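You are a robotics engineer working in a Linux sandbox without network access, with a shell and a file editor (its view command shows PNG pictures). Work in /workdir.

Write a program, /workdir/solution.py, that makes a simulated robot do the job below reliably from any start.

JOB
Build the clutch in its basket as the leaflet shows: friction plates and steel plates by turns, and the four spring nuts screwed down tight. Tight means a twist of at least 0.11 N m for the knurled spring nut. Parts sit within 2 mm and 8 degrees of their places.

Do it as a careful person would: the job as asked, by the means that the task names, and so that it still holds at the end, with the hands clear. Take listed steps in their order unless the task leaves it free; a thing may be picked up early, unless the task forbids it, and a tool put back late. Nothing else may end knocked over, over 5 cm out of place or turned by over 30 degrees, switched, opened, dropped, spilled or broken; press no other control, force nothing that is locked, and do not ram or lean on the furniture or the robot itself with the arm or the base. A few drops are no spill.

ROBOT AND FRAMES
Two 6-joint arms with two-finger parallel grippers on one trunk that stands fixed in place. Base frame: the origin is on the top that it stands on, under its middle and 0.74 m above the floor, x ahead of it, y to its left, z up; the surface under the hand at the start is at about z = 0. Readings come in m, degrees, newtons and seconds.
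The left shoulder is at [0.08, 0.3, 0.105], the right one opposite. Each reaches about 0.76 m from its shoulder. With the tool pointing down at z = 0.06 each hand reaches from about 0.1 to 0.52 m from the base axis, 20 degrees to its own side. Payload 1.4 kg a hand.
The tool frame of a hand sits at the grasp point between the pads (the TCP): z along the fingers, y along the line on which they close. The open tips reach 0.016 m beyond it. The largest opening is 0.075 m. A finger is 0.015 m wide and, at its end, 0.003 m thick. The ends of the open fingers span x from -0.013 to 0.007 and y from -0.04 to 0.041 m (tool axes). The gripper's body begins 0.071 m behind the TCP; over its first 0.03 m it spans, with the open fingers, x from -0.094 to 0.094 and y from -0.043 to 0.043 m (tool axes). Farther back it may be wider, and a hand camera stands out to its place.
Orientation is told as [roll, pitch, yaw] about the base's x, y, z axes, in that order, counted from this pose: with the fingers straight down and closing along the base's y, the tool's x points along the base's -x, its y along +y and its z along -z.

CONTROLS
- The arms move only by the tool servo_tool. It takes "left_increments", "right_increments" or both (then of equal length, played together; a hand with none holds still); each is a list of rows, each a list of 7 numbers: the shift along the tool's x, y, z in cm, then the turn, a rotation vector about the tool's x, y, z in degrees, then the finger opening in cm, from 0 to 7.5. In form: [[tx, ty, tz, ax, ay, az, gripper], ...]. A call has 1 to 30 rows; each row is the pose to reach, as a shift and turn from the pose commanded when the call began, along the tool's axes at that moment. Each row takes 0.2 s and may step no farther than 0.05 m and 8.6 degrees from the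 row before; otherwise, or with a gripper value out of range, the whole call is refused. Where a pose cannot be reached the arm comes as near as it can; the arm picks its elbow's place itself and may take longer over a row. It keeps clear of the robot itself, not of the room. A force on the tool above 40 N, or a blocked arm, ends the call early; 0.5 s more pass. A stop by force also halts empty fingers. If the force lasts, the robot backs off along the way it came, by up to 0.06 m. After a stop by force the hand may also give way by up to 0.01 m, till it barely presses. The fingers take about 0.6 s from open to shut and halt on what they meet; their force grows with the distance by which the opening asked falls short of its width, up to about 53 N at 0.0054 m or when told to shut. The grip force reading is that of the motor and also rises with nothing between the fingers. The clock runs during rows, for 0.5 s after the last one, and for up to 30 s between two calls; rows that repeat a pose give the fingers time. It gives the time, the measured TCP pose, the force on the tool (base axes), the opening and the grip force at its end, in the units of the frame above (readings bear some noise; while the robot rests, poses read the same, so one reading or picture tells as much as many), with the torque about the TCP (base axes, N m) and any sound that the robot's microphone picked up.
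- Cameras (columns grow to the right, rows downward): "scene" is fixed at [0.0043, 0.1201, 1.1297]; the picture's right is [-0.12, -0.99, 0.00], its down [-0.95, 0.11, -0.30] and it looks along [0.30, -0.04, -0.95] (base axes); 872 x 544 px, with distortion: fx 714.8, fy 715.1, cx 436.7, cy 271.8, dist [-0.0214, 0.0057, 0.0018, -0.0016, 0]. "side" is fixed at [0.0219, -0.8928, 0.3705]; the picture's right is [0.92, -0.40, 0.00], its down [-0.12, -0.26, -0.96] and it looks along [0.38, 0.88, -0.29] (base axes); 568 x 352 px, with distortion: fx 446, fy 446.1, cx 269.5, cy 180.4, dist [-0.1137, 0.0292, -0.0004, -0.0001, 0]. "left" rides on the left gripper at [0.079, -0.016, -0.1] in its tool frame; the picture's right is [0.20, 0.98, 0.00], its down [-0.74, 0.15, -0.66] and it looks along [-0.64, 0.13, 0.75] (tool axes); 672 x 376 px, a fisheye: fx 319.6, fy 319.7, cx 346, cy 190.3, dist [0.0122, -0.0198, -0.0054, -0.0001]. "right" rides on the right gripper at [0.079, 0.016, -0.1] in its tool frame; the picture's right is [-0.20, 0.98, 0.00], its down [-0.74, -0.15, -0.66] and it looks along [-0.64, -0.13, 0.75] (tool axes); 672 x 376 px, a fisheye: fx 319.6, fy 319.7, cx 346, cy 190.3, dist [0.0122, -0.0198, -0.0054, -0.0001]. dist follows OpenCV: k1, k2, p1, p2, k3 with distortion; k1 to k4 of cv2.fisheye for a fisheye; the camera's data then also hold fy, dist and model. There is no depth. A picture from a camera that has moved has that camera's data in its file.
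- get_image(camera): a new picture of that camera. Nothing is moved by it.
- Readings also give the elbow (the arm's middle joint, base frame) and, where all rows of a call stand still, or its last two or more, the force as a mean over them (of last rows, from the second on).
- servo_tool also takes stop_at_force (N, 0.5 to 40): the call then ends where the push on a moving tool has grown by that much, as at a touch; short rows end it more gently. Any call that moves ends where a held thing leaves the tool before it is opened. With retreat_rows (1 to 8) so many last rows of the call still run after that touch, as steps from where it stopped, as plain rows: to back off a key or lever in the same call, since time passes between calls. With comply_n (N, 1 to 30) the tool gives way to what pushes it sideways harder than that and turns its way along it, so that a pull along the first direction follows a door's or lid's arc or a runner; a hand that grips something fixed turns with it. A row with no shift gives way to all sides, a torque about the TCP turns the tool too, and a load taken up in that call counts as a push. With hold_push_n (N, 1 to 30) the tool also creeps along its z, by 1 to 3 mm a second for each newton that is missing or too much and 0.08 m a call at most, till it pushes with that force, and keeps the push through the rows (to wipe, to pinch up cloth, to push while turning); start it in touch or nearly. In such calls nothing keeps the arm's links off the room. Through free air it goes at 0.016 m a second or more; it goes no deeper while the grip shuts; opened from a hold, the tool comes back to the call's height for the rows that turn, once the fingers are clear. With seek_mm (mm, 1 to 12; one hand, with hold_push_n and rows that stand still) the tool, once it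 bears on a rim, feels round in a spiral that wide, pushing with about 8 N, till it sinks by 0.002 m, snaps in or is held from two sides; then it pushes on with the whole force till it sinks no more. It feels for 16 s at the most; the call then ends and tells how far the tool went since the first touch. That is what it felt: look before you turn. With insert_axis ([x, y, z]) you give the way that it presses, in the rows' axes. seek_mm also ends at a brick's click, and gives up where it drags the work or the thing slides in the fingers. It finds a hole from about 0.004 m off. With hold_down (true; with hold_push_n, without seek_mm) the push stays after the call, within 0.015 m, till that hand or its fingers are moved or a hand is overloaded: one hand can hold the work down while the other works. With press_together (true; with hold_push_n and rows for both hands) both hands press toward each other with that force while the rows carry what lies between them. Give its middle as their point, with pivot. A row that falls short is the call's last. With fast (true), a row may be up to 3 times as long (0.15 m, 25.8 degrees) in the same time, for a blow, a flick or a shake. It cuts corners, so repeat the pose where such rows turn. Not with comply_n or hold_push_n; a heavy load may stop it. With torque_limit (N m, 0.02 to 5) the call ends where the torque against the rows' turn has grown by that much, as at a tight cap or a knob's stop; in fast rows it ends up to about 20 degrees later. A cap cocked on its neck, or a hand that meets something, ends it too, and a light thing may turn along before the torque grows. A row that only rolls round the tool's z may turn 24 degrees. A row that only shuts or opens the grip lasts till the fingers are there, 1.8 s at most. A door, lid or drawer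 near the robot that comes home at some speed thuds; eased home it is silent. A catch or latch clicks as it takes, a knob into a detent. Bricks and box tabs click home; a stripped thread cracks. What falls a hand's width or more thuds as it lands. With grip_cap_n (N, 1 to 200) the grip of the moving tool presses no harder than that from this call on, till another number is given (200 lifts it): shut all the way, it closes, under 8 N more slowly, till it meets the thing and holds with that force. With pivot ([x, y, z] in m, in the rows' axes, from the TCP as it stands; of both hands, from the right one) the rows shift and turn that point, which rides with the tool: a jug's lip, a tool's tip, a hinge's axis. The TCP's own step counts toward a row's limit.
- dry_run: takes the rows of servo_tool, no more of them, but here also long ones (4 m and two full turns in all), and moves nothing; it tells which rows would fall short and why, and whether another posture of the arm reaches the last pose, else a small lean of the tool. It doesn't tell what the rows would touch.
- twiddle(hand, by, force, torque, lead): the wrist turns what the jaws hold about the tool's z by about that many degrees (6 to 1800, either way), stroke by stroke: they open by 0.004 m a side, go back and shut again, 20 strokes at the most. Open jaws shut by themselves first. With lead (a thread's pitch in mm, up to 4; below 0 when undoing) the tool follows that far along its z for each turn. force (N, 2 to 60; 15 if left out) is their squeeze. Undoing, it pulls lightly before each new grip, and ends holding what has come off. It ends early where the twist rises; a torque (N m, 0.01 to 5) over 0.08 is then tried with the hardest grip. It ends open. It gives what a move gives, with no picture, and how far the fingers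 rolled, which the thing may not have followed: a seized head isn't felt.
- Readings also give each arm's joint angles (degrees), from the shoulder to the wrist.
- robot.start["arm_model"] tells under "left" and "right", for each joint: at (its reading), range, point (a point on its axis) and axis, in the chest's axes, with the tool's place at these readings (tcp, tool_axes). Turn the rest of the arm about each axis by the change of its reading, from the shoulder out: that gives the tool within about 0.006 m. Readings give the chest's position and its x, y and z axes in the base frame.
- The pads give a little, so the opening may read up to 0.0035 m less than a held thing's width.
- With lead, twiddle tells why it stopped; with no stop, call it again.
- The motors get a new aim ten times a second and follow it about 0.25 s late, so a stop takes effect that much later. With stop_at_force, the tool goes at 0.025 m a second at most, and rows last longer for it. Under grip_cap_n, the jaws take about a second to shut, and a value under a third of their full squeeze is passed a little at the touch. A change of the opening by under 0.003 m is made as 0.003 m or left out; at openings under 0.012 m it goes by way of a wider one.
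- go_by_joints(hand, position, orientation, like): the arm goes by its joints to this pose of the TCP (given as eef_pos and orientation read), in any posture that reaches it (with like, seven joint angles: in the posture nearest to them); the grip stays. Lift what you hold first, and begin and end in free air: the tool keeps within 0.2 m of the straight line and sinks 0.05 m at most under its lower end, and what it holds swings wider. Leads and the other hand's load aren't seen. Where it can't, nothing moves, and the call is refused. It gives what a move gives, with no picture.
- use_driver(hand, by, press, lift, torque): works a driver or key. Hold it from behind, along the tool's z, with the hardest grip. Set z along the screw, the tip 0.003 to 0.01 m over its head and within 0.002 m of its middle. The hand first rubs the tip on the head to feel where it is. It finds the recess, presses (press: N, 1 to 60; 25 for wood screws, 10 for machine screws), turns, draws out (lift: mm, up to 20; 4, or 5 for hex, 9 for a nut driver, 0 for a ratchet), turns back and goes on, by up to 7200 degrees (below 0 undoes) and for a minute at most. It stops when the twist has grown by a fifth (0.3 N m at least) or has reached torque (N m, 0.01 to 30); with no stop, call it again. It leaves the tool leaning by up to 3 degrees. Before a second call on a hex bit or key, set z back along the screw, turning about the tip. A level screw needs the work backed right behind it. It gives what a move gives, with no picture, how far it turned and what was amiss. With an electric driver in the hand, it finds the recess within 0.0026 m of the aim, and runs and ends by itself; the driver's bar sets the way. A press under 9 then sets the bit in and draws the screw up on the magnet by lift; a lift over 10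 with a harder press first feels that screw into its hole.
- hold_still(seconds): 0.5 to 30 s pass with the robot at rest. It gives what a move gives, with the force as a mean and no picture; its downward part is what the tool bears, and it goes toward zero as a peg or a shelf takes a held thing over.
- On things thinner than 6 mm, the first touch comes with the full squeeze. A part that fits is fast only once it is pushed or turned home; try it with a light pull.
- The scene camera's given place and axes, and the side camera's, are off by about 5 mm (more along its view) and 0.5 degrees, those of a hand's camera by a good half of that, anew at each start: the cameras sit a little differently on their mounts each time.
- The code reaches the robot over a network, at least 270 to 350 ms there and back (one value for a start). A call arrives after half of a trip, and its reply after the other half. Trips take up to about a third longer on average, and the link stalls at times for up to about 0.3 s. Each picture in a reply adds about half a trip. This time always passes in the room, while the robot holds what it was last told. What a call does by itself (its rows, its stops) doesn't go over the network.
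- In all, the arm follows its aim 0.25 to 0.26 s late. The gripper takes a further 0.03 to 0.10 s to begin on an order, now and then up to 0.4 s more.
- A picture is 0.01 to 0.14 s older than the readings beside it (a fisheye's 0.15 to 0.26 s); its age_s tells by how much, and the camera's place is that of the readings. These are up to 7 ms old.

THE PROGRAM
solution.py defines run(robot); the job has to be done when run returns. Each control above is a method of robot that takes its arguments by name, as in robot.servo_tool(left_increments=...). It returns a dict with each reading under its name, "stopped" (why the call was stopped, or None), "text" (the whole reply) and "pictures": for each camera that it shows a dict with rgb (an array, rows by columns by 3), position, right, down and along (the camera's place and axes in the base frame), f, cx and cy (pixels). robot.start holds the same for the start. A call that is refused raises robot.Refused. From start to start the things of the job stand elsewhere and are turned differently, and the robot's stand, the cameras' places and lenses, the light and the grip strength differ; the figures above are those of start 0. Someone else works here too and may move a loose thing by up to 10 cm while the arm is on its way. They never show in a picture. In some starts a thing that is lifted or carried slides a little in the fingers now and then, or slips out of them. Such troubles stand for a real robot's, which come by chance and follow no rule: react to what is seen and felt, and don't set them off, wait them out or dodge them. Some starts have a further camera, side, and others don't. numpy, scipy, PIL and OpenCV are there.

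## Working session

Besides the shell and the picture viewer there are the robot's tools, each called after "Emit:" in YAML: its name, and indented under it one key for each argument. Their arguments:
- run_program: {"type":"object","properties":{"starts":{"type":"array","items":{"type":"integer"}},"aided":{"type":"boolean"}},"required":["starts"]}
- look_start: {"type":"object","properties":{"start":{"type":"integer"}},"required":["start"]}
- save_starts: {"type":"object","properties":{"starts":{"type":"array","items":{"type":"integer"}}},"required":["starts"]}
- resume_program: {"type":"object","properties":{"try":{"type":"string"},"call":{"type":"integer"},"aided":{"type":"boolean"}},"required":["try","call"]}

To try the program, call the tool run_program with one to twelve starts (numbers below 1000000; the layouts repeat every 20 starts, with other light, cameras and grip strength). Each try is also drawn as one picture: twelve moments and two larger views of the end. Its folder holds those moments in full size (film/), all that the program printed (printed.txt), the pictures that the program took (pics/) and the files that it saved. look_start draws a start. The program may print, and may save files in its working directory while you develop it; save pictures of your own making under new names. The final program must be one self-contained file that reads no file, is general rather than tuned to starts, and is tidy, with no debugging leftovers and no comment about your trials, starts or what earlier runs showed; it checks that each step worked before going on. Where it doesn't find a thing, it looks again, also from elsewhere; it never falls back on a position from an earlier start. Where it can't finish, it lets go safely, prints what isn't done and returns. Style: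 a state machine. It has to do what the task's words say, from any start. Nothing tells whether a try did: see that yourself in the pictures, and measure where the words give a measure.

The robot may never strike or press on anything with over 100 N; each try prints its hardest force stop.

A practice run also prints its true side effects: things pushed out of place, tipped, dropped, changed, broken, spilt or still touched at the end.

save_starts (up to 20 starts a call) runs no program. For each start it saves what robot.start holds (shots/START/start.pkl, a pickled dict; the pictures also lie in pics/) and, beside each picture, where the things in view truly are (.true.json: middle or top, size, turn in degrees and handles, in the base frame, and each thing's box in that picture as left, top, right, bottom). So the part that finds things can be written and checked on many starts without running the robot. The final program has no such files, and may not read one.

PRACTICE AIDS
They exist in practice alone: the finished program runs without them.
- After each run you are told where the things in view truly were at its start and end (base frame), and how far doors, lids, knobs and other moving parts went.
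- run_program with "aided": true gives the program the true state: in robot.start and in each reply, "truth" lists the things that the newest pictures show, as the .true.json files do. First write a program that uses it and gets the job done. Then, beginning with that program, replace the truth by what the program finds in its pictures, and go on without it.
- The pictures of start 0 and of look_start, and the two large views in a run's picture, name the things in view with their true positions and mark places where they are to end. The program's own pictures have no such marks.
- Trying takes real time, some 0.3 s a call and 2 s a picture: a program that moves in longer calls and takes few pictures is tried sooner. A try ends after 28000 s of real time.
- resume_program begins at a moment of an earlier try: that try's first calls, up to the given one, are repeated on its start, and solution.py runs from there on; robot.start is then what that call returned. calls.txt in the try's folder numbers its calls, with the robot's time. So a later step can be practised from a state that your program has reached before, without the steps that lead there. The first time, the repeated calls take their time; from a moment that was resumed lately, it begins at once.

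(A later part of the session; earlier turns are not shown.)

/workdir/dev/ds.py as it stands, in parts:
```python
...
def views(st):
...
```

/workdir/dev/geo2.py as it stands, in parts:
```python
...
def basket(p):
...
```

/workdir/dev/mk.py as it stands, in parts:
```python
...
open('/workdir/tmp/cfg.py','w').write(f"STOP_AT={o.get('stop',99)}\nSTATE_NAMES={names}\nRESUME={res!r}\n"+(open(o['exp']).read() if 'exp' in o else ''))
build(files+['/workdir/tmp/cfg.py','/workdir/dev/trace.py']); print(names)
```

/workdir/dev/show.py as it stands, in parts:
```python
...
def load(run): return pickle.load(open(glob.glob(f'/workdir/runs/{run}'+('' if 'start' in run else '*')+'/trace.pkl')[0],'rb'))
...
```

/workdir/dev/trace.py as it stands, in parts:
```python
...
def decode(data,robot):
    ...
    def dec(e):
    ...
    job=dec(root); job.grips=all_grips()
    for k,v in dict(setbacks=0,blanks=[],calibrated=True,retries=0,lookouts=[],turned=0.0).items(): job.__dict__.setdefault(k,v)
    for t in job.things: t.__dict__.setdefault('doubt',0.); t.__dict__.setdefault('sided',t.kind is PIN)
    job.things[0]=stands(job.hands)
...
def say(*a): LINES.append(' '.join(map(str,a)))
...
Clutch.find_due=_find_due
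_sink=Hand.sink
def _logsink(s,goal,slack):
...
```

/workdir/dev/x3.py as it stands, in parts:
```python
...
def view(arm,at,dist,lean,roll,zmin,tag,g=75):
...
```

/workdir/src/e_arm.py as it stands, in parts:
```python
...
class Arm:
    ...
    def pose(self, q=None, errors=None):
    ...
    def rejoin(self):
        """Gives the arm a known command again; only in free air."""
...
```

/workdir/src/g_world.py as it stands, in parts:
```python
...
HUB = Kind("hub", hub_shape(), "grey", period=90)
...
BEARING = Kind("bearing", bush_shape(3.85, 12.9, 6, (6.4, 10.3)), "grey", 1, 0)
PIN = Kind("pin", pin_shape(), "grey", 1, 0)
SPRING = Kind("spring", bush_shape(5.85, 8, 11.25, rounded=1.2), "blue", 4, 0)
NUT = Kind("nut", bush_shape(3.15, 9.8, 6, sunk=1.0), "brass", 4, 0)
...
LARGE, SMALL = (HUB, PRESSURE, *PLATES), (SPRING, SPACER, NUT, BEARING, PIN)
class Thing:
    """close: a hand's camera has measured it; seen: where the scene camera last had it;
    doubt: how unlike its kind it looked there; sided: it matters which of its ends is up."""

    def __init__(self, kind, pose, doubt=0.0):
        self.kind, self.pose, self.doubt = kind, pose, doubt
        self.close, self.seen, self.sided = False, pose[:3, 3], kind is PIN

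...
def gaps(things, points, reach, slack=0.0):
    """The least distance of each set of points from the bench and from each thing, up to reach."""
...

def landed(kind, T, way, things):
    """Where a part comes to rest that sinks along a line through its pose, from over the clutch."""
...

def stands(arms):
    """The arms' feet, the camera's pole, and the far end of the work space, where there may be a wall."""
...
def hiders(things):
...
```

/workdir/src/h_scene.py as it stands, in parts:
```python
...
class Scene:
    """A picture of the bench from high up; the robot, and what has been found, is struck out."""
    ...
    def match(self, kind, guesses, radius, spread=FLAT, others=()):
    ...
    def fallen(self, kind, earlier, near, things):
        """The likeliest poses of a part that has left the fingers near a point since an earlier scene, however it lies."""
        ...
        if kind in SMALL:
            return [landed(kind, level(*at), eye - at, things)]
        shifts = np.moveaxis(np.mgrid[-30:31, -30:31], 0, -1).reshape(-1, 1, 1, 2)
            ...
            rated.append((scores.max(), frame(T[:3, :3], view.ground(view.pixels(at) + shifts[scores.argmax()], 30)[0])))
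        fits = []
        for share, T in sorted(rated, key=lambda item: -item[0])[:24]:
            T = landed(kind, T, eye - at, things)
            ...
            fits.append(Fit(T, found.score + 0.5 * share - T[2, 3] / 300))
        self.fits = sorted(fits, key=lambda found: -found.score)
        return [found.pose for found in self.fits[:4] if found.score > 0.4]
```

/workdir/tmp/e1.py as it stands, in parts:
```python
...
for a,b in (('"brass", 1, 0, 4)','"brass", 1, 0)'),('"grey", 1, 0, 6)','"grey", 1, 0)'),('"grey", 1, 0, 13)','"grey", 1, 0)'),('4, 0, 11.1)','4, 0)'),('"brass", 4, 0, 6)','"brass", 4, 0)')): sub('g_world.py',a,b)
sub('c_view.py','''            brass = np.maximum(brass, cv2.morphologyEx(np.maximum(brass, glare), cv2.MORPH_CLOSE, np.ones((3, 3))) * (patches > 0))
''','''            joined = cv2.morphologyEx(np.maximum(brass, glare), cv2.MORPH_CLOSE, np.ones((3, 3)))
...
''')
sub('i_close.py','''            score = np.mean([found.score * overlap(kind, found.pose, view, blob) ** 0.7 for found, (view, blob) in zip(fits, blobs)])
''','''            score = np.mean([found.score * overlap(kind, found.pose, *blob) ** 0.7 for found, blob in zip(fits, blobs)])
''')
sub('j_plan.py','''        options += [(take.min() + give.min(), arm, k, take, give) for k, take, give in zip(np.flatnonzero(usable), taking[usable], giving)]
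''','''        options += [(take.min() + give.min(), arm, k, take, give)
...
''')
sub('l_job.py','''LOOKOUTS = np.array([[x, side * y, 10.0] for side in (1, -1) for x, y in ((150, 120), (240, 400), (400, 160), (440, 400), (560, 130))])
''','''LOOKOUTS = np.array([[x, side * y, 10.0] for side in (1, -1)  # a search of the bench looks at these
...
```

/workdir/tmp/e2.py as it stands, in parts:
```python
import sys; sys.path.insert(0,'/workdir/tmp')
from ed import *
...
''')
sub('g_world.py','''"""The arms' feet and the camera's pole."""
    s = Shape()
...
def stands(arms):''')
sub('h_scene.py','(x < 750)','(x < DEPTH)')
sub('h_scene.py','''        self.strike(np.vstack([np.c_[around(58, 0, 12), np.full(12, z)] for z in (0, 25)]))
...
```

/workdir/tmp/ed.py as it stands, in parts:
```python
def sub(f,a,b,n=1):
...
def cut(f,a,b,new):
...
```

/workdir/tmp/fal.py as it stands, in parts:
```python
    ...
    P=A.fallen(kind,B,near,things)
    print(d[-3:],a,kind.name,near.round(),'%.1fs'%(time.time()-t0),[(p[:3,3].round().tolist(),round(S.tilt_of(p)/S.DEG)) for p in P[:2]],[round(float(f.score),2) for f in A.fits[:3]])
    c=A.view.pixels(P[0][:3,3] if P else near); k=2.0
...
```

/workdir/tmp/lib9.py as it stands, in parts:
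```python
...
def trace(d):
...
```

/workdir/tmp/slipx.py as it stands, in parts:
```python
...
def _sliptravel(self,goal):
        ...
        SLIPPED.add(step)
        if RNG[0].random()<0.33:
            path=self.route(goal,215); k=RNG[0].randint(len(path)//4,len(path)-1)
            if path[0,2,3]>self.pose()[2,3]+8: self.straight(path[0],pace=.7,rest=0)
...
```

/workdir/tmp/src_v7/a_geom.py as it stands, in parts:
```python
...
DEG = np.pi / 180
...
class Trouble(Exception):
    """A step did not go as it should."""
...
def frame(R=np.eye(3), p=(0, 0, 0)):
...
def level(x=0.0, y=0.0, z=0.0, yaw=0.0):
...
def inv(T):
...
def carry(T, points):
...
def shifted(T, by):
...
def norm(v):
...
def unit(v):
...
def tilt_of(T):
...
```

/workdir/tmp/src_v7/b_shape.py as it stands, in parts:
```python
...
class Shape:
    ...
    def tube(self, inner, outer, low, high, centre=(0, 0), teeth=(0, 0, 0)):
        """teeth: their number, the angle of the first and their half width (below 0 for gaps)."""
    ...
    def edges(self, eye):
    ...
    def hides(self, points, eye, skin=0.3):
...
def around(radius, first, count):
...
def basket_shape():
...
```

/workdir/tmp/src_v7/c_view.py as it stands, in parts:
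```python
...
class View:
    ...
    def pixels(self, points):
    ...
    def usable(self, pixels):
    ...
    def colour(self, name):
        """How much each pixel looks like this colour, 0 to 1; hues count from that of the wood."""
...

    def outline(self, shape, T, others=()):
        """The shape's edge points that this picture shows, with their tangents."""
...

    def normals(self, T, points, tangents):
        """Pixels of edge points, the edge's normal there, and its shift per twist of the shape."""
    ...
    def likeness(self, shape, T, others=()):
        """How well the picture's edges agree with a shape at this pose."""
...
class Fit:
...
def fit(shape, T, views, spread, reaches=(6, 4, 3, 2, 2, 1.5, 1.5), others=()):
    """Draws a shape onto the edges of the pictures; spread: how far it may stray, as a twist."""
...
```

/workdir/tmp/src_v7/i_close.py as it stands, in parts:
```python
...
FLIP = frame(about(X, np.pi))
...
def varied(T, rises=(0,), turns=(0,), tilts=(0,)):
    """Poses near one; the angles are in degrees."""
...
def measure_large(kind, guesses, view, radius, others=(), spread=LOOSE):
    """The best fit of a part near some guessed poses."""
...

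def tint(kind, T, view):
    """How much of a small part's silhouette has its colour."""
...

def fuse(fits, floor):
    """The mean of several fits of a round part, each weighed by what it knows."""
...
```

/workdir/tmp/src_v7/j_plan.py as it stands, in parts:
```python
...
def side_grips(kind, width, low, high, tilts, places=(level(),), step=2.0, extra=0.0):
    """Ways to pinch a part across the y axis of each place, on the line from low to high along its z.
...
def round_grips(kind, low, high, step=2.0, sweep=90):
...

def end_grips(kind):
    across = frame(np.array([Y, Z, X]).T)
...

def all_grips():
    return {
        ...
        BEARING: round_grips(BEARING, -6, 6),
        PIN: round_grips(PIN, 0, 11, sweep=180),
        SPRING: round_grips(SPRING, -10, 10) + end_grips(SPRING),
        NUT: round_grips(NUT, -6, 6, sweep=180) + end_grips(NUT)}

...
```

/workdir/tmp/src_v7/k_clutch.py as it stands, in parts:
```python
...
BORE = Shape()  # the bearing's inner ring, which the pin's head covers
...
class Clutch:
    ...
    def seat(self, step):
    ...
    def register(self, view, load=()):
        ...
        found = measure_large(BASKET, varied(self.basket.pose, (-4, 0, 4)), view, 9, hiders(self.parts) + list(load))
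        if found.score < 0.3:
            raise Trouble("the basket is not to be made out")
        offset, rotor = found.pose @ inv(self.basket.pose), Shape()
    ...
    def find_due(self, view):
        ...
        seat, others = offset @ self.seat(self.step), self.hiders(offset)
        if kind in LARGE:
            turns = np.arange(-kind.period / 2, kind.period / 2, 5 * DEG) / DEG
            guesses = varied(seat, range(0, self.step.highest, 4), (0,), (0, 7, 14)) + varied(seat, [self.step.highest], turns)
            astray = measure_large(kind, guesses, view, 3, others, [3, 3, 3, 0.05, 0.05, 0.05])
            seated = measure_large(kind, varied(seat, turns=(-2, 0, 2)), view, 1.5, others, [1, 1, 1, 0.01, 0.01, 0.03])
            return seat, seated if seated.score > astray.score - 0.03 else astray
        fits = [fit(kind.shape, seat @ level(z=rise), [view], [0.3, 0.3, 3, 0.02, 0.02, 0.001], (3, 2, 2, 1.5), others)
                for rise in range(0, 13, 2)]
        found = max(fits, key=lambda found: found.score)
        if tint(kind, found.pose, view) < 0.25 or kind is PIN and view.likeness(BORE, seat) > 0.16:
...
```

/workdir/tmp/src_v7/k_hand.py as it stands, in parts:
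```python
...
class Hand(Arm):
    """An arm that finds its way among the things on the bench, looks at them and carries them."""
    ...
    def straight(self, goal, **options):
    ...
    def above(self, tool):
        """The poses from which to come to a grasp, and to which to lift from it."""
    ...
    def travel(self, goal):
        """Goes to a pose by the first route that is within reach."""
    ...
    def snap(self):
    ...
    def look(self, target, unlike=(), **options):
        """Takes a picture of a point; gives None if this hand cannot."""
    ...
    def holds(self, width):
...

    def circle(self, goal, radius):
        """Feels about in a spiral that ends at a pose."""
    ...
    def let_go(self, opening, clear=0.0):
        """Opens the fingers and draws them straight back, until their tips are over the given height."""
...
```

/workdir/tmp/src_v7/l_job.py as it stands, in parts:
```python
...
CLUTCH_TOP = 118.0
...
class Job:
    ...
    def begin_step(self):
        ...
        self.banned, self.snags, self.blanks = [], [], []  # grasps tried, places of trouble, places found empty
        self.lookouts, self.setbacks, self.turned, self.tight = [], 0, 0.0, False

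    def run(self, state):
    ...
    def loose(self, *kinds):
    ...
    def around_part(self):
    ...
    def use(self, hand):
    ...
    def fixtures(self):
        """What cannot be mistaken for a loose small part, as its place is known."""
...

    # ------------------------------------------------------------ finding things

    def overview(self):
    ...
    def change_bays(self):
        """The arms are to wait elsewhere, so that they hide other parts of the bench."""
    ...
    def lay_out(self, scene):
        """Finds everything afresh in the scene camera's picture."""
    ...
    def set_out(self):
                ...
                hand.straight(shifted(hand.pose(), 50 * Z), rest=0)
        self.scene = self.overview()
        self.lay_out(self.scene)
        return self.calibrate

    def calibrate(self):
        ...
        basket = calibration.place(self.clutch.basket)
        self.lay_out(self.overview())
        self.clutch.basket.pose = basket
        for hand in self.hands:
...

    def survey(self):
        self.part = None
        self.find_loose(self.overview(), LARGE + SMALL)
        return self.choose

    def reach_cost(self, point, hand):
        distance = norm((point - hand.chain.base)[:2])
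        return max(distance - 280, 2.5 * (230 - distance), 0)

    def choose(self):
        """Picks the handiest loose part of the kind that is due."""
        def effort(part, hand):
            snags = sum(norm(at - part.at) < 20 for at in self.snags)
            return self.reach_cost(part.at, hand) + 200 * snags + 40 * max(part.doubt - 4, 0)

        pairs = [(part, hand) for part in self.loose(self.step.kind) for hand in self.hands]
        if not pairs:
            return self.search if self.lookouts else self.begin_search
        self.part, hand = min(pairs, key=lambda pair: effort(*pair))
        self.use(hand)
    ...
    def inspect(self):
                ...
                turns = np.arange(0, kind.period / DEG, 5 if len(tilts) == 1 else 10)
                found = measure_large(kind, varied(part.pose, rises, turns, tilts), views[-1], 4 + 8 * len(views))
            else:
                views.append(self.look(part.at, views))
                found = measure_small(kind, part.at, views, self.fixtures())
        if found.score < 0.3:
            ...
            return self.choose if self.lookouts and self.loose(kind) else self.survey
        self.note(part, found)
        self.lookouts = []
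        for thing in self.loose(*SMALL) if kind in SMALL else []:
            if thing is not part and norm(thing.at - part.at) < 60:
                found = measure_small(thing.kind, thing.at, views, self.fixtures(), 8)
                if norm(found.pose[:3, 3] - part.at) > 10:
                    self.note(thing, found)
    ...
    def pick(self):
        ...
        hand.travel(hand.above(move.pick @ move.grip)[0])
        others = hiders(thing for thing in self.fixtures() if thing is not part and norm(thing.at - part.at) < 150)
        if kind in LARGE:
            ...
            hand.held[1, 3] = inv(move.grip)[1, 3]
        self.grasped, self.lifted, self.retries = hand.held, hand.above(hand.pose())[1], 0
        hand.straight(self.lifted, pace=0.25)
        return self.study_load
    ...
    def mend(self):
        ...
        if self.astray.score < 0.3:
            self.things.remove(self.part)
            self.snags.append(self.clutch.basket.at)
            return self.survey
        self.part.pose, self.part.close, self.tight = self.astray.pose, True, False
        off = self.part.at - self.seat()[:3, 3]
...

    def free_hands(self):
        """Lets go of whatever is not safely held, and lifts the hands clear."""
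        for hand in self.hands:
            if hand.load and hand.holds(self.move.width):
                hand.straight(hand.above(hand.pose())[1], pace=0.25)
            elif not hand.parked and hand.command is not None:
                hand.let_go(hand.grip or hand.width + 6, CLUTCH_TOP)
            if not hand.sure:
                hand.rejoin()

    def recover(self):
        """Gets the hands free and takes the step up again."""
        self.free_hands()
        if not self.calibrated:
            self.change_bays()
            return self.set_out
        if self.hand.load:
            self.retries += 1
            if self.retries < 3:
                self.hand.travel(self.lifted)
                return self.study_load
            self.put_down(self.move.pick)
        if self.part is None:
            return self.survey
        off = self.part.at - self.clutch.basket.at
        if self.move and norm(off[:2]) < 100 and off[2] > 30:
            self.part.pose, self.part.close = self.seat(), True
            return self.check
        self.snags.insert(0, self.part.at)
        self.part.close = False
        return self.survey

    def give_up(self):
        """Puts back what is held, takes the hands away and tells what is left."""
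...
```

```bash
cd /workdir; grep -n "def pin_shape" -A 12 src/b_shape.py; grep -n "def basket_shape" -A 32 src/b_shape.py; cat > tmp/e3.py <<'EOF'
import sys; sys.path.insert(0,'/workdir/tmp')
from ed import *
cut('c_view.py','    def outline(self','    def normals(self','''    def shows(self, points, others):
        """Which of these points are in the picture and not hidden by other shapes."""
        keep = self.usable(self.pixels(points))
        for other, place in others:
            local = carry(inv(place), np.vstack([self.pose[:3, 3], points[keep]]))
            keep[keep] = ~other.hides(local[1:], local[0])
        return keep

    def outline(self, shape, T, others=()):
        """The shape's edge points that this picture shows, with their tangents."""
        eye = carry(inv(T), self.pose[None, :3, 3])[0]
        points, tangents = shape.edges(eye)
        keep = norm(np.cross(tangents, unit(eye - points))) > 0.3
        keep[keep] = ~shape.hides(points[keep], eye)
        keep[keep] = self.shows(carry(T, points[keep]), others)
        return points[keep], tangents[keep]

''')
cut('i_close.py','def tint(','def fuse(','''def has_colour(kind, T, view, others):
    """Whether a part's colour shows at this pose: on the rim of a plate, or anywhere on a small part."""
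    if kind in LARGE:
        rim = carry(T, np.c_[around(47.5, 0, 72), np.full(72, 3)])
        column, row = view.pixels(rim[view.shows(rim, others)]).round().astype(int).T
        return kind is HUB or view.colour(kind.colour)[row, column].sum() > 0.66 * (len(row) + 1)
    inside = np.zeros_like(view.free)
    cv2.fillConvexPoly(inside, cv2.convexHull(view.pixels(carry(T, kind.hull)).round().astype(np.int32)), 1)
    return (view.colour(kind.colour) * inside).sum() > 0.25 * ((inside * view.free).sum() + 1)


''')
cut('k_clutch.py','            return seat, seated if',None,'''            found = seated if seated.score > astray.score - 0.03 else astray
        else:
            found = max((fit(kind.shape, seat @ level(z=rise), [view], [0.3, 0.3, 3, 0.02, 0.02, 0.001], (3, 2, 2, 1.5), others)
                         for rise in range(0, 13, 2)), key=lambda found: found.score)
        found.score *= has_colour(kind, found.pose, view, others)
        if kind is BEARING:
            found.score *= view.likeness(BORE, found.pose @ level(z=6)) > 0.18
        elif kind is PIN:
            found.score *= view.likeness(BORE, seat) < 0.16
        return seat, found
''')
cut('h_scene.py','        self.fits = sorted',None,'''        return [found.pose for found in sorted(fits, key=lambda found: -found.score)[:4] if found.score > 0.7]
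''')
sub('g_world.py','''    doubt: how unlike its kind it looked there; sided: it matters which of its ends is up."""''',
'''    doubt: how unlike its kind it looked there; sided: it matters which of its ends is up;
    handled: it has been in the fingers, so it may lie anyhow."""''')
sub('g_world.py','''        self.close, self.seen, self.sided = False, pose[:3, 3], kind is PIN''','''        self.close, self.seen, self.sided, self.handled = False, pose[:3, 3], kind is PIN, False''')
cut('j_plan.py','def end_grips','def all_grips','''def end_grips(kind, reach):
    low, high = kind.hull[:, 2].min(), kind.hull[:, 2].max()
    across = frame(np.array([Y, Z, X]).T)
    return side_grips(kind, high - low, -reach, reach, [0], level(z=(low + high) / 2) @ [across, FLIP @ across], extra=0.5)


''')
sub('j_plan.py','round_grips(PIN, 0, 11, sweep=180),','round_grips(PIN, 0, 11, sweep=180) + end_grips(PIN, 2),')
sub('j_plan.py','end_grips(SPRING)','end_grips(SPRING, 7)')
sub('j_plan.py','end_grips(NUT)','end_grips(NUT, 8.8)')
f='l_job.py'
sub(f,'''        self.lookouts, self.setbacks, self.turned, self.tight = [], 0, 0.0, False
''','''        self.lookouts, self.rivals = [], []  # places left to search, other poses that the part may have
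        self.setbacks, self.retries, self.turned, self.tight = 0, 0, 0.0, False
''')
sub(f,'''    # ------------------------------------------------------------ finding things
''','''    def screens(self):
        """The shapes that may hide some of the part."""
        return hiders(thing for thing in self.fixtures() if thing is not self.part and norm(thing.at - self.part.at) < 150)

    def over_clutch(self, point):
        off = point - self.clutch.basket.at
        return norm(off[:2]) < 100 and off[2] > 30

    # ------------------------------------------------------------ finding things
''')
sub(f,'''        self.lay_out(self.overview())
        self.clutch.basket.pose = basket''','''        self.scene = self.overview()
        self.lay_out(self.scene)
        self.clutch.basket.pose = basket''')
cut(f,'    def survey(self):','    def reach_cost','''    def survey(self):
        """Finds the loose parts anew, and keeps the scene as it was before this step's first move."""
        scene, self.part = self.overview(), None
        self.find_loose(scene, LARGE + SMALL)
        self.scene = self.scene if self.move else scene
        return self.choose

    def track(self):
        """Finds a part that has left the fingers, by what is new in the scene camera's picture."""
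        part, self.part.close = self.part, False
        things = [thing for thing in self.around_part()[1:] if thing.close or thing.kind not in SMALL]
        poses = self.overview().fallen(part.kind, self.scene, part.at * [1, 1, 0.3], things)
        if not poses:
            return self.survey
        part.pose, *self.rivals = poses
        self.use(min(self.hands, key=lambda hand: self.reach_cost(part.at, hand)))
        return self.inspect

''')
cut(f,'''                found = measure_large(kind, varied(part.pose, rises''','''            else:
                views.append(self.look(part.at, views))''','''                guesses = [T for pose in [part.pose] + self.rivals for T in varied(pose, rises, turns, tilts)]
                found = measure_large(kind, guesses, views[-1], 4 + 8 * len(views), self.screens())
                found.score *= has_colour(kind, found.pose, views[-1], self.screens())
''')
sub(f,'''        if found.score < 0.3:
            print(f"inspect: no''','''        self.rivals = []
        if found.score < 0.3:
            print(f"inspect: no''')
sub(f,'''        self.note(part, found)
        self.lookouts = []
''','''        self.note(part, found)
        self.lookouts = []
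        for twin in self.loose(kind):
            if twin is not part and norm(twin.at - part.at) < 8:
                self.things.remove(twin)
''')
cut(f,'''        others = hiders(thing for thing in self.fixtures() if thing is not part and''','''        if found.score < 0.3:
            raise Trouble(f"the {kind.name} is not where''','''        if kind in LARGE:
            found = measure_large(kind, varied(move.pick, turns=(-10, -5, 0, 5, 10)), hand.snap(), 6, self.screens())
        else:
            found = measure_large(kind, [move.pick], hand.snap(), 6, self.screens(), [3, 3, 0.3, 0.02, 0.02, 0.01])
''')
sub(f,'''        self.grasped, self.lifted, self.retries = hand.held, hand.above(hand.pose())[1], 0
''','''        self.grasped, self.retries, part.handled = hand.held, 0, True
        away = part.at - self.clutch.basket.at
        if away[2] < 20 and norm(away) < GEAR + kind.radius + 4:  # its rim may be under the basket's gear
            hand.straight(shifted(hand.pose(), 11 * unit(away * [1, 1, 0]) + 2 * Z), pace=0.1, free=False)
        self.lifted = hand.above(hand.pose())[1]
''')
sub(f,'''            self.things.remove(self.part)
            self.snags.append(self.clutch.basket.at)
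            return self.survey
''','''            self.snags.append(self.clutch.basket.at)
            return self.track
''')
cut(f,'    def free_hands(self):','    def give_up','''    def free_hands(self):
        """Lets go of whatever is not safely held or does not come away, and lifts the hands clear."""
        self.retries += 1
        for hand in self.hands:
            if hand.load and hand.holds(self.move.width) and self.retries < 6 and hand.carried(self.move.pick) > 14:
                if self.over_clutch(hand.pose()[:3, 3]):
                    hand.straight(hand.above(hand.pose())[1], pace=0.25)
            elif not hand.parked and hand.command is not None:
                hand.let_go(hand.grip or hand.width + 6, CLUTCH_TOP)
            if not hand.sure:
                hand.rejoin()

    def recover(self):
        """Gets the hands free and takes the step up again."""
        self.free_hands()
        if not self.calibrated:
            self.change_bays()
            return self.set_out
        if self.hand.load:
            if self.retries < 3:
                self.hand.travel(self.lifted)
                return self.study_load
            self.put_down(self.move.pick)
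        if self.part is None:
            return self.survey
        if self.move and self.over_clutch(self.part.at):
            self.part.pose, self.part.close = self.seat(), True
            return self.check
        self.snags.insert(0, self.part.at)
        self.part.close = False
        return self.track if self.part.handled else self.survey

''')
sub('k_hand.py','''    def circle(self, goal''','''    def carried(self, pose):
        """How far the load has come from a pose."""
        return norm((self.pose() @ self.held - pose)[:3, 3])

    def circle(self, goal''')
sub('/workdir/dev/trace.py',"lookouts=[],turned=0.0)","lookouts=[],turned=0.0,rivals=[])")
sub('/workdir/dev/trace.py',"t.__dict__.setdefault('doubt',0.);","t.__dict__.setdefault('doubt',0.); t.__dict__.setdefault('handled',t is job.part);")
EOF
python3 tmp/e3.py
```

```text
225:def pin_shape():
226-    s = Shape()
227-    s.ring(7.3, 11.1, 28)
228-    s.ring(7.3, 0, 28)
229-    s.ring(3.4, -13, 14)
230-    s.wall(7.3, 0, 11.1, 8)
231-    s.wall(3.4, -13, 0, 8)
232-    s.tube(0, 7.4, 0, 11.2)
233-    s.tube(0, 3.4, -13, 1)
234-    return s
235-
236-
237-PITCH = 144.0  # between the plates on a tray
111:def basket_shape():
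112-    s = Shape()
113-    for turn in range(0, 360, 90):
114-        s.line((75, -75, 8.5), (75, 75, 8.5), 24, turn)
115-    for bolt in around(84.85, 45, 4):
116-        s.ring(5.95, 12.9, 10, bolt)
117-        s.tube(0, 6, 0, 13, bolt)
118-    s.ring(61.05, 27.1, 60)
119-    for turn in range(0, 360, 60):
120-        for radius, z, gap in ((61.1, 70, 9.1), (58, 70, 9.1), (54.95, 66.9, 7.4), (54.95, 32, 7.4)):
121-            end, slot = np.arcsin(np.array([gap, 7.4]) / radius) / DEG
122-            angles = np.array([end, 20 + slot / 3, 40 - slot / 3, 60 - end])
123-            corners = about(Z, angles * DEG)[..., 0] * radius + Z * z
124-            for a, b in zip(corners, corners[1:]):
125-                s.line(a, b, 4, turn)
126-        for y in (-7.4, 7.4):
127-            for x in (60.65, 54.45):
128-                s.line((x, y, 34), (x, y, 65), 8, turn)
129-    s.wall(8.5, 32, 66, 10)
130-    s.ring(6.5, 69, 16)
131-    s.ring(8.5, 32, 16)
132-    s.block((0, 0, 5), (75, 75, 5))
133-    s.tube(0, 61.05, 0, 32)
134-    s.tube(0, 68, 14, 24)
135-    s.tube(55.2, 60.8, 0, 66.9, teeth=(6, 0, -7.6))
136-    s.tube(58, 60.8, 66, 70, teeth=(6, 0, -9.1))
137-    s.tube(0, 8.5, 0, 66)
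138-    s.tube(0, 6.5, 65, 69)
139-    return s
140-
141-
142-def hub_shape():
143-    s = Shape()
```

```bash
cd /workdir; cat > tmp/e4.py <<'EOF'
import sys; sys.path.insert(0,'/workdir/tmp')
from ed import *
sub('b_shape.py','def basket_shape():','GEAR = 68.0  # the radius of the gear that stands out under the basket\n\n\ndef basket_shape():')
sub('b_shape.py','s.tube(0, 68, 14, 24)','s.tube(0, GEAR, 14, 24)')
sub('l_job.py','if self.over_clutch(hand.pose()[:3, 3]):','if hand.pose()[2, 3] < 35 or self.over_clutch(hand.pose()[:3, 3]):')
EOF
python3 tmp/e4.py; python3 dev/mk.py final; python3 tmp/lint.py; python3 dev/mk.py stop=13; cd tmp; sed -i 's/,\[round(float(f.score),2) for f in A.fits\[:3\]\])/,len(P))/' fal.py; rm -f a.png; python3 drops.py 038; python3 fal.py 038; python3 - <<'EOF'
from lib9 import *
G=S.all_grips(); print({k.name:len(v) for k,v in G.items()}); print([ (np.round(g[0][:3,3],1).tolist(),round(g[2],2)) for g in S.end_grips(S.PIN,2)][:40])
EOF
```

```text
attrs never read set()
undefined set()
imports [(14, 'import re'), (16, 'import cv2'), (17, 'import numpy as np'), (18, 'from scipy.spatial.transform import Rotation as Rot')]
lines 2499 long [(1136, 132)]
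['            print(f"{state.__name__}: {trouble}")', '            print(f"inspect: no {kind.name} at {part.at.round()}")', '        print("Not done:", ", ".join(step.kind.name for step in STEPS[done:]))', '        print("The clutch is built and its four nuts are tight.")']
['align', 'begin_search', 'calibrate', 'catch_thread', 'check', 'choose', 'finish', 'inspect', 'lower', 'mend', 'pick', 'plan', 'press', 'reach_nut', 'recover', 'release', 'screw', 'search', 'set_aside', 'set_out', 'study_load', 'survey', 'track', 'turn_over']
203 90 friction plate [365.  88.  34.] 3.0s [([369.0, 59.0, 60.0], 15)] 1
207 50 friction plate [277. 252.  19.] 2.4s [([278.0, 260.0, 18.0], 1), ([278.0, 260.0, 18.0], 2)] 4
207 59 steel plate [ 283. -252.   13.] 0.1s [] 0
211 103 bearing [ 380. -152.   10.] 0.1s [([384.0, -161.0, 14.0], 0)] 1
214 36 friction plate [326. 256.  29.] 2.5s [([324.0, 257.0, 16.0], 1), ([324.0, 257.0, 16.0], 1)] 4
214 45 steel plate [ 318. -116.   33.] 2.2s [([347.0, -157.0, 10.0], 2), ([347.0, -157.0, 10.0], 1)] 4
214 82 friction plate [402. 389.  15.] 0.1s [] 0
215 85 pressure plate [ 427. -269.   14.] 3.0s [] 0
{'spacer': 2563, 'hub': 166, 'friction plate': 544, 'steel plate': 278, 'pressure plate': 750, 'bearing': 701, 'pin': 1429, 'spring': 862, 'nut': 1467}
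[([2.0, -4.0, -0.9], np.float64(0.65)), ([4.0, -4.0, -0.9], np.float64(0.63)), ([6.0, -4.0, -0.9], np.float64(0.61)), ([8.0, -4.0, -0.9], np.float64(0.59)), ([10.0, -4.0, -0.9], np.float64(0.59)), ([12.0, -4.0, -0.9], np.float64(0.79)), ([14.0, -4.0, -0.9], np.float64(1.52)), ([2.0, -2.0, -0.9], np.float64(0.61)), ([4.0, -2.0, -0.9], np.float64(0.59)), ([6.0, -2.0, -0.9], np.float64(0.57)), ([8.0, -2.0, -0.9], np.float64(0.55)), ([10.0, -2.0, -0.9], np.float64(0.55)), ([12.0, -2.0, -0.9], np.float64(0.68)), ([14.0, -2.0, -0.9], np.float64(1.41)), ([2.0, 0.0, -0.9], np.float64(0.57)), ([4.0, 0.0, -0.9], np.float64(0.55)), ([6.0, 0.0, -0.9], np.float64(0.53)), ([8.0, 0.0, -0.9], np.float64(0.51)), ([10.0, 0.0, -0.9], np.float64(0.51)), ([12.0, 0.0, -0.9], np.float64(0.64)), ([14.0, 0.0, -0.9], np.float64(1.37)), ([2.0, 2.0, -0.9], np.float64(0.61)), ([4.0, 2.0, -0.9], np.float64(0.59)), ([6.0, 2.0, -0.9], np.float64(0.57)), ([8.0, 2.0, -0.9], np.float64(0.55)), ([10.0, 2.0, -0.9], np.float64(0.55)), ([12.0, 2.0, -0.9], np.float64(0.68)), ([14.0, 2.0, -0.9], np.float64(1.41)), ([2.0, 4.0, -0.9], np.float64(1.94)), ([4.0, 4.0, -0.9], np.float64(1.92)), ([6.0, 4.0, -0.9], np.float64(1.9)), ([8.0, 4.0, -0.9], np.float64(1.88)), ([10.0, 4.0, -0.9], np.float64(1.88)), ([12.0, 4.0, -0.9], np.float64(1.9)), ([14.0, 4.0, -0.9], np.float64(2.06)), ([2.0, 4.0, -0.9], np.float64(0.65)), ([4.0, 4.0, -0.9], np.float64(0.63)), ([6.0, 4.0, -0.9], np.float64(0.61)), ([8.0, 4.0, -0.9], np.float64(0.59)), ([10.0, 4.0, -0.9], np.float64(0.59))]
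```

```bash
cd /workdir; cat > tmp/e5.py <<'EOF'
import sys; sys.path.insert(0,'/workdir/tmp')
from ed import *
cut('g_world.py','def landed(','def stands(','''def landings(kind, T, way, things):
    """Where on a line through its pose a part would rest on something, from the lowest place up."""
    poses = shifted(T, way / way[2] * (np.arange(0, 140, 2.0) - T[2, 3])[:, None])
    free = np.r_[False, gaps(things, carry(poses[1:-1], kind.hull), 1).min(0) > -1.5, True]
    return poses[1:][free[1:] & ~free[:-1]]


''')
sub('h_scene.py','return [landed(kind, level(*at), eye - at, things)]','return [landings(kind, level(*at), eye - at, things)[-1]]')
cut('h_scene.py','''        fits = []
        for share''',None,'''        fits, poses = [], []
        for share, lean in sorted(rated, key=lambda item: -item[0])[:24]:
            for T in landings(kind, lean, eye - at, things):
                guesses = T @ level(yaw=np.arange(0, kind.period, 6 * DEG))
                found = self.match(kind, guesses, 4, [3, 3, 3, 0.1, 0.1, 0.1], hiders(things))
                rest = min(landings(kind, found.pose, eye - at, things), key=lambda pose: abs(pose[2, 3] - T[2, 3]))
                fits.append(Fit(rest, found.score + 0.5 * share - rest[2, 3] / 300))
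        for found in sorted(fits, key=lambda found: -found.score):
            if found.score > 0.7 - 0.15 * bool(poses) and all(norm((found.pose - T)[:3, 2:].T) @ [60, 1] > 15 for T in poses):
                poses.append(found.pose)
        return poses[:4]
''')
sub('k_clutch.py','''            found = max((fit(kind.shape, seat @ level(z=rise), [view], [0.3, 0.3, 3, 0.02, 0.02, 0.001], (3, 2, 2, 1.5), others)
                         for rise in range(0, 13, 2)), key=lambda found: found.score)''','''            fits = [fit(kind.shape, seat @ level(z=rise), [view], [0.3, 0.3, 3, 0.02, 0.02, 0.001], (3, 2, 2, 1.5), others)
                    for rise in range(0, 13, 2)]
            found = max(fits, key=lambda found: found.score)''')
EOF
python3 tmp/e5.py;  python3 dev/mk.py stop=13 >/dev/null; cd tmp; sed -i 's/for p in P\[:2\]\]/for p in P[:4]]/' fal.py; python3 fal.py 038; python3 drops.py 039 'INJECT (fric|steel|press|hub)'; python3 fal.py 039
```

```text
203 90 friction plate [365.  88.  34.] 6.0s [([383.0, 68.0, 22.0], 13), ([378.0, 65.0, 36.0], 14), ([369.0, 59.0, 60.0], 15), ([369.0, 59.0, 66.0], 62)] 4
207 50 friction plate [277. 252.  19.] 2.8s [([278.0, 260.0, 18.0], 1), ([265.0, 257.0, 58.0], 46), ([269.0, 257.0, 50.0], 37), ([281.0, 258.0, 24.0], 15)] 4
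207 59 steel plate [ 283. -252.   13.] 0.1s [] 0
211 103 bearing [ 380. -152.   10.] 0.1s [([384.0, -161.0, 14.0], 0)] 1
214 36 friction plate [326. 256.  29.] 2.6s [([324.0, 257.0, 16.0], 1), ([313.0, 257.0, 50.0], 45), ([317.0, 256.0, 24.0], 15), ([312.0, 255.0, 54.0], 44)] 4
214 45 steel plate [ 318. -116.   33.] 2.1s [([347.0, -157.0, 10.0], 2), ([329.0, -143.0, 54.0], 60), ([347.0, -156.0, 16.0], 8), ([343.0, -153.0, 16.0], 12)] 4
214 82 friction plate [402. 389.  15.] 0.1s [] 0
215 85 pressure plate [ 427. -269.   14.] 3.2s [] 0
160 32 hub [370.  46.  29.] 3.8s [] 0
160 65 steel plate [318.  60.  38.] 3.5s [([320.0, 61.0, 46.0], 3), ([316.0, 58.0, 62.0], 1), ([319.0, 59.0, 50.0], 8), ([320.0, 62.0, 54.0], 8)] 4
160 76 steel plate [358. -26.  38.] 2.5s [([357.0, -24.0, 42.0], 40)] 1
161 30 hub [423.  -8.  29.] 6.9s [([418.0, 0.0, 18.0], 21), ([412.0, -1.0, 24.0], 29), ([409.0, -5.0, 28.0], 34), ([398.0, -10.0, 48.0], 66)] 4
162 44 steel plate [264. -60.  34.] 2.4s [([263.0, -61.0, 10.0], 2), ([260.0, -63.0, 28.0], 23), ([262.0, -62.0, 20.0], 12), ([259.0, -66.0, 16.0], 19)] 4
162 64 friction plate [285. 152.  38.] 3.1s [([304.0, 136.0, 50.0], 44), ([291.0, 124.0, 120.0], 83)] 2
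162 81 friction plate [360. 176.  35.] 2.5s [([365.0, 176.0, 22.0], 14), ([360.0, 167.0, 48.0], 56), ([370.0, 180.0, 14.0], 8), ([369.0, 178.0, 24.0], 15)] 4
163 61 friction plate [369. 116.  37.] 2.6s [([374.0, 116.0, 22.0], 6), ([366.0, 110.0, 34.0], 16), ([362.0, 106.0, 60.0], 58), ([374.0, 116.0, 16.0], 7)] 4
163 91 friction plate [408. 102.  29.] 2.6s [([403.0, 96.0, 24.0], 14), ([387.0, 88.0, 64.0], 67), ([410.0, 99.0, 18.0], 1), ([395.0, 88.0, 60.0], 58)] 4
164 52 friction plate [344. 138.  41.] 3.0s [([350.0, 127.0, 42.0], 46), ([350.0, 127.0, 48.0], 56), ([352.0, 132.0, 44.0], 49), ([349.0, 131.0, 98.0], 49)] 4
165 30 hub [429.  42.  30.] 4.9s [] 0
168 54 steel plate [ 346. -235.   27.] 2.3s [([346.0, -235.0, 16.0], 1), ([340.0, -236.0, 38.0], 34), ([341.0, -240.0, 28.0], 22), ([336.0, -234.0, 46.0], 44)] 4
169 34 hub [422.  38.  29.] 8.6s [([407.0, 44.0, 10.0], 0), ([404.0, 46.0, 12.0], 13), ([407.0, 41.0, 12.0], 14), ([406.0, 44.0, 14.0], 16)] 4
169 95 pressure plate [ 443. -134.   29.] 3.7s [([439.0, -138.0, 16.0], 9), ([436.0, -139.0, 26.0], 19), ([436.0, -135.0, 30.0], 23), ([431.0, -134.0, 44.0], 43)] 4
172 51 friction plate [313. 180.  33.] 3.2s [([318.0, 180.0, 20.0], 12), ([321.0, 186.0, 16.0], 5), ([302.0, 145.0, 60.0], 87), ([316.0, 175.0, 18.0], 9)] 4
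172 62 steel plate [298. -55.  39.] 3.0s [([314.0, -52.0, 48.0], 65)] 1
172 96 friction plate [309.   6.  38.] 0.1s [] 0
172 100 steel plate [325. -35.  39.] 3.2s [([331.0, -39.0, 60.0], 32), ([322.0, -52.0, 78.0], 33), ([337.0, -38.0, 54.0], 44), ([315.0, -63.0, 94.0], 71)] 4
174 72 friction plate [258. 221.  23.] 3.0s [([261.0, 225.0, 18.0], 1), ([252.0, 212.0, 56.0], 53), ([258.0, 218.0, 28.0], 11), ([259.0, 221.0, 20.0], 12)] 4
174 93 pressure plate [ 397. -137.   31.] 3.9s [([396.0, -141.0, 18.0], 10), ([395.0, -140.0, 20.0], 13), ([393.0, -142.0, 30.0], 25), ([393.0, -140.0, 32.0], 26)] 4
178 31 hub [406.  71.  33.] 4.6s [([438.0, 89.0, 2.0], 0), ([433.0, 89.0, 8.0], 10), ([435.0, 87.0, 10.0], 11), ([431.0, 91.0, 12.0], 13)] 4
178 90 pressure plate [ 455. -141.   29.] 3.5s [([452.0, -146.0, 14.0], 6), ([446.0, -146.0, 28.0], 22), ([445.0, -139.0, 46.0], 44), ([446.0, -140.0, 46.0], 35)] 4
179 33 hub [342.  53.  30.] 7.6s [([320.0, 55.0, 48.0], 65), ([319.0, 55.0, 50.0], 78)] 2
```

```bash
cd /workdir; cat > tmp/e6.py <<'EOF'
import sys; sys.path.insert(0,'/workdir/tmp')
from ed import *
cut('h_scene.py','''        for found in sorted(fits, key=lambda found: -found.score):''',None,'''        least = max(0.7, max(found.score for found in fits) - 0.15)
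        for found in sorted(fits, key=lambda found: -found.score):
            if found.score > least and all(norm((found.pose - T)[:3, 2:].T) @ [60, 1] > 15 for T in poses):
                poses.append(found.pose)
        return poses[:3]
''')
sub('/workdir/tmp/slipx.py',"if RNG[0].random()<0.33:","if RNG[0].random()<(0.2 if self.load.kind is HUB else 0.4):")
sub('/workdir/tmp/slipx.py',"len(path)//4,len(path)-1","len(path)*2//5,len(path)-1")
sub('/workdir/dev/trace.py',"_sink=Hand.sink","""_fallen=Scene.fallen
def _logfallen(s,kind,*a):
    P=_fallen(s,kind,*a); say('    FALLEN v%d'%s.view.no,[(p[:3,3].round().tolist(),round(tilt_of(p)/DEG)) for p in P]); return P
Scene.fallen=_logfallen
_sink=Hand.sink""")
EOF
python3 tmp/e6.py; python3 dev/mk.py stop=13 exp=tmp/slipx.py >/dev/null
```

```text
(no output)
```

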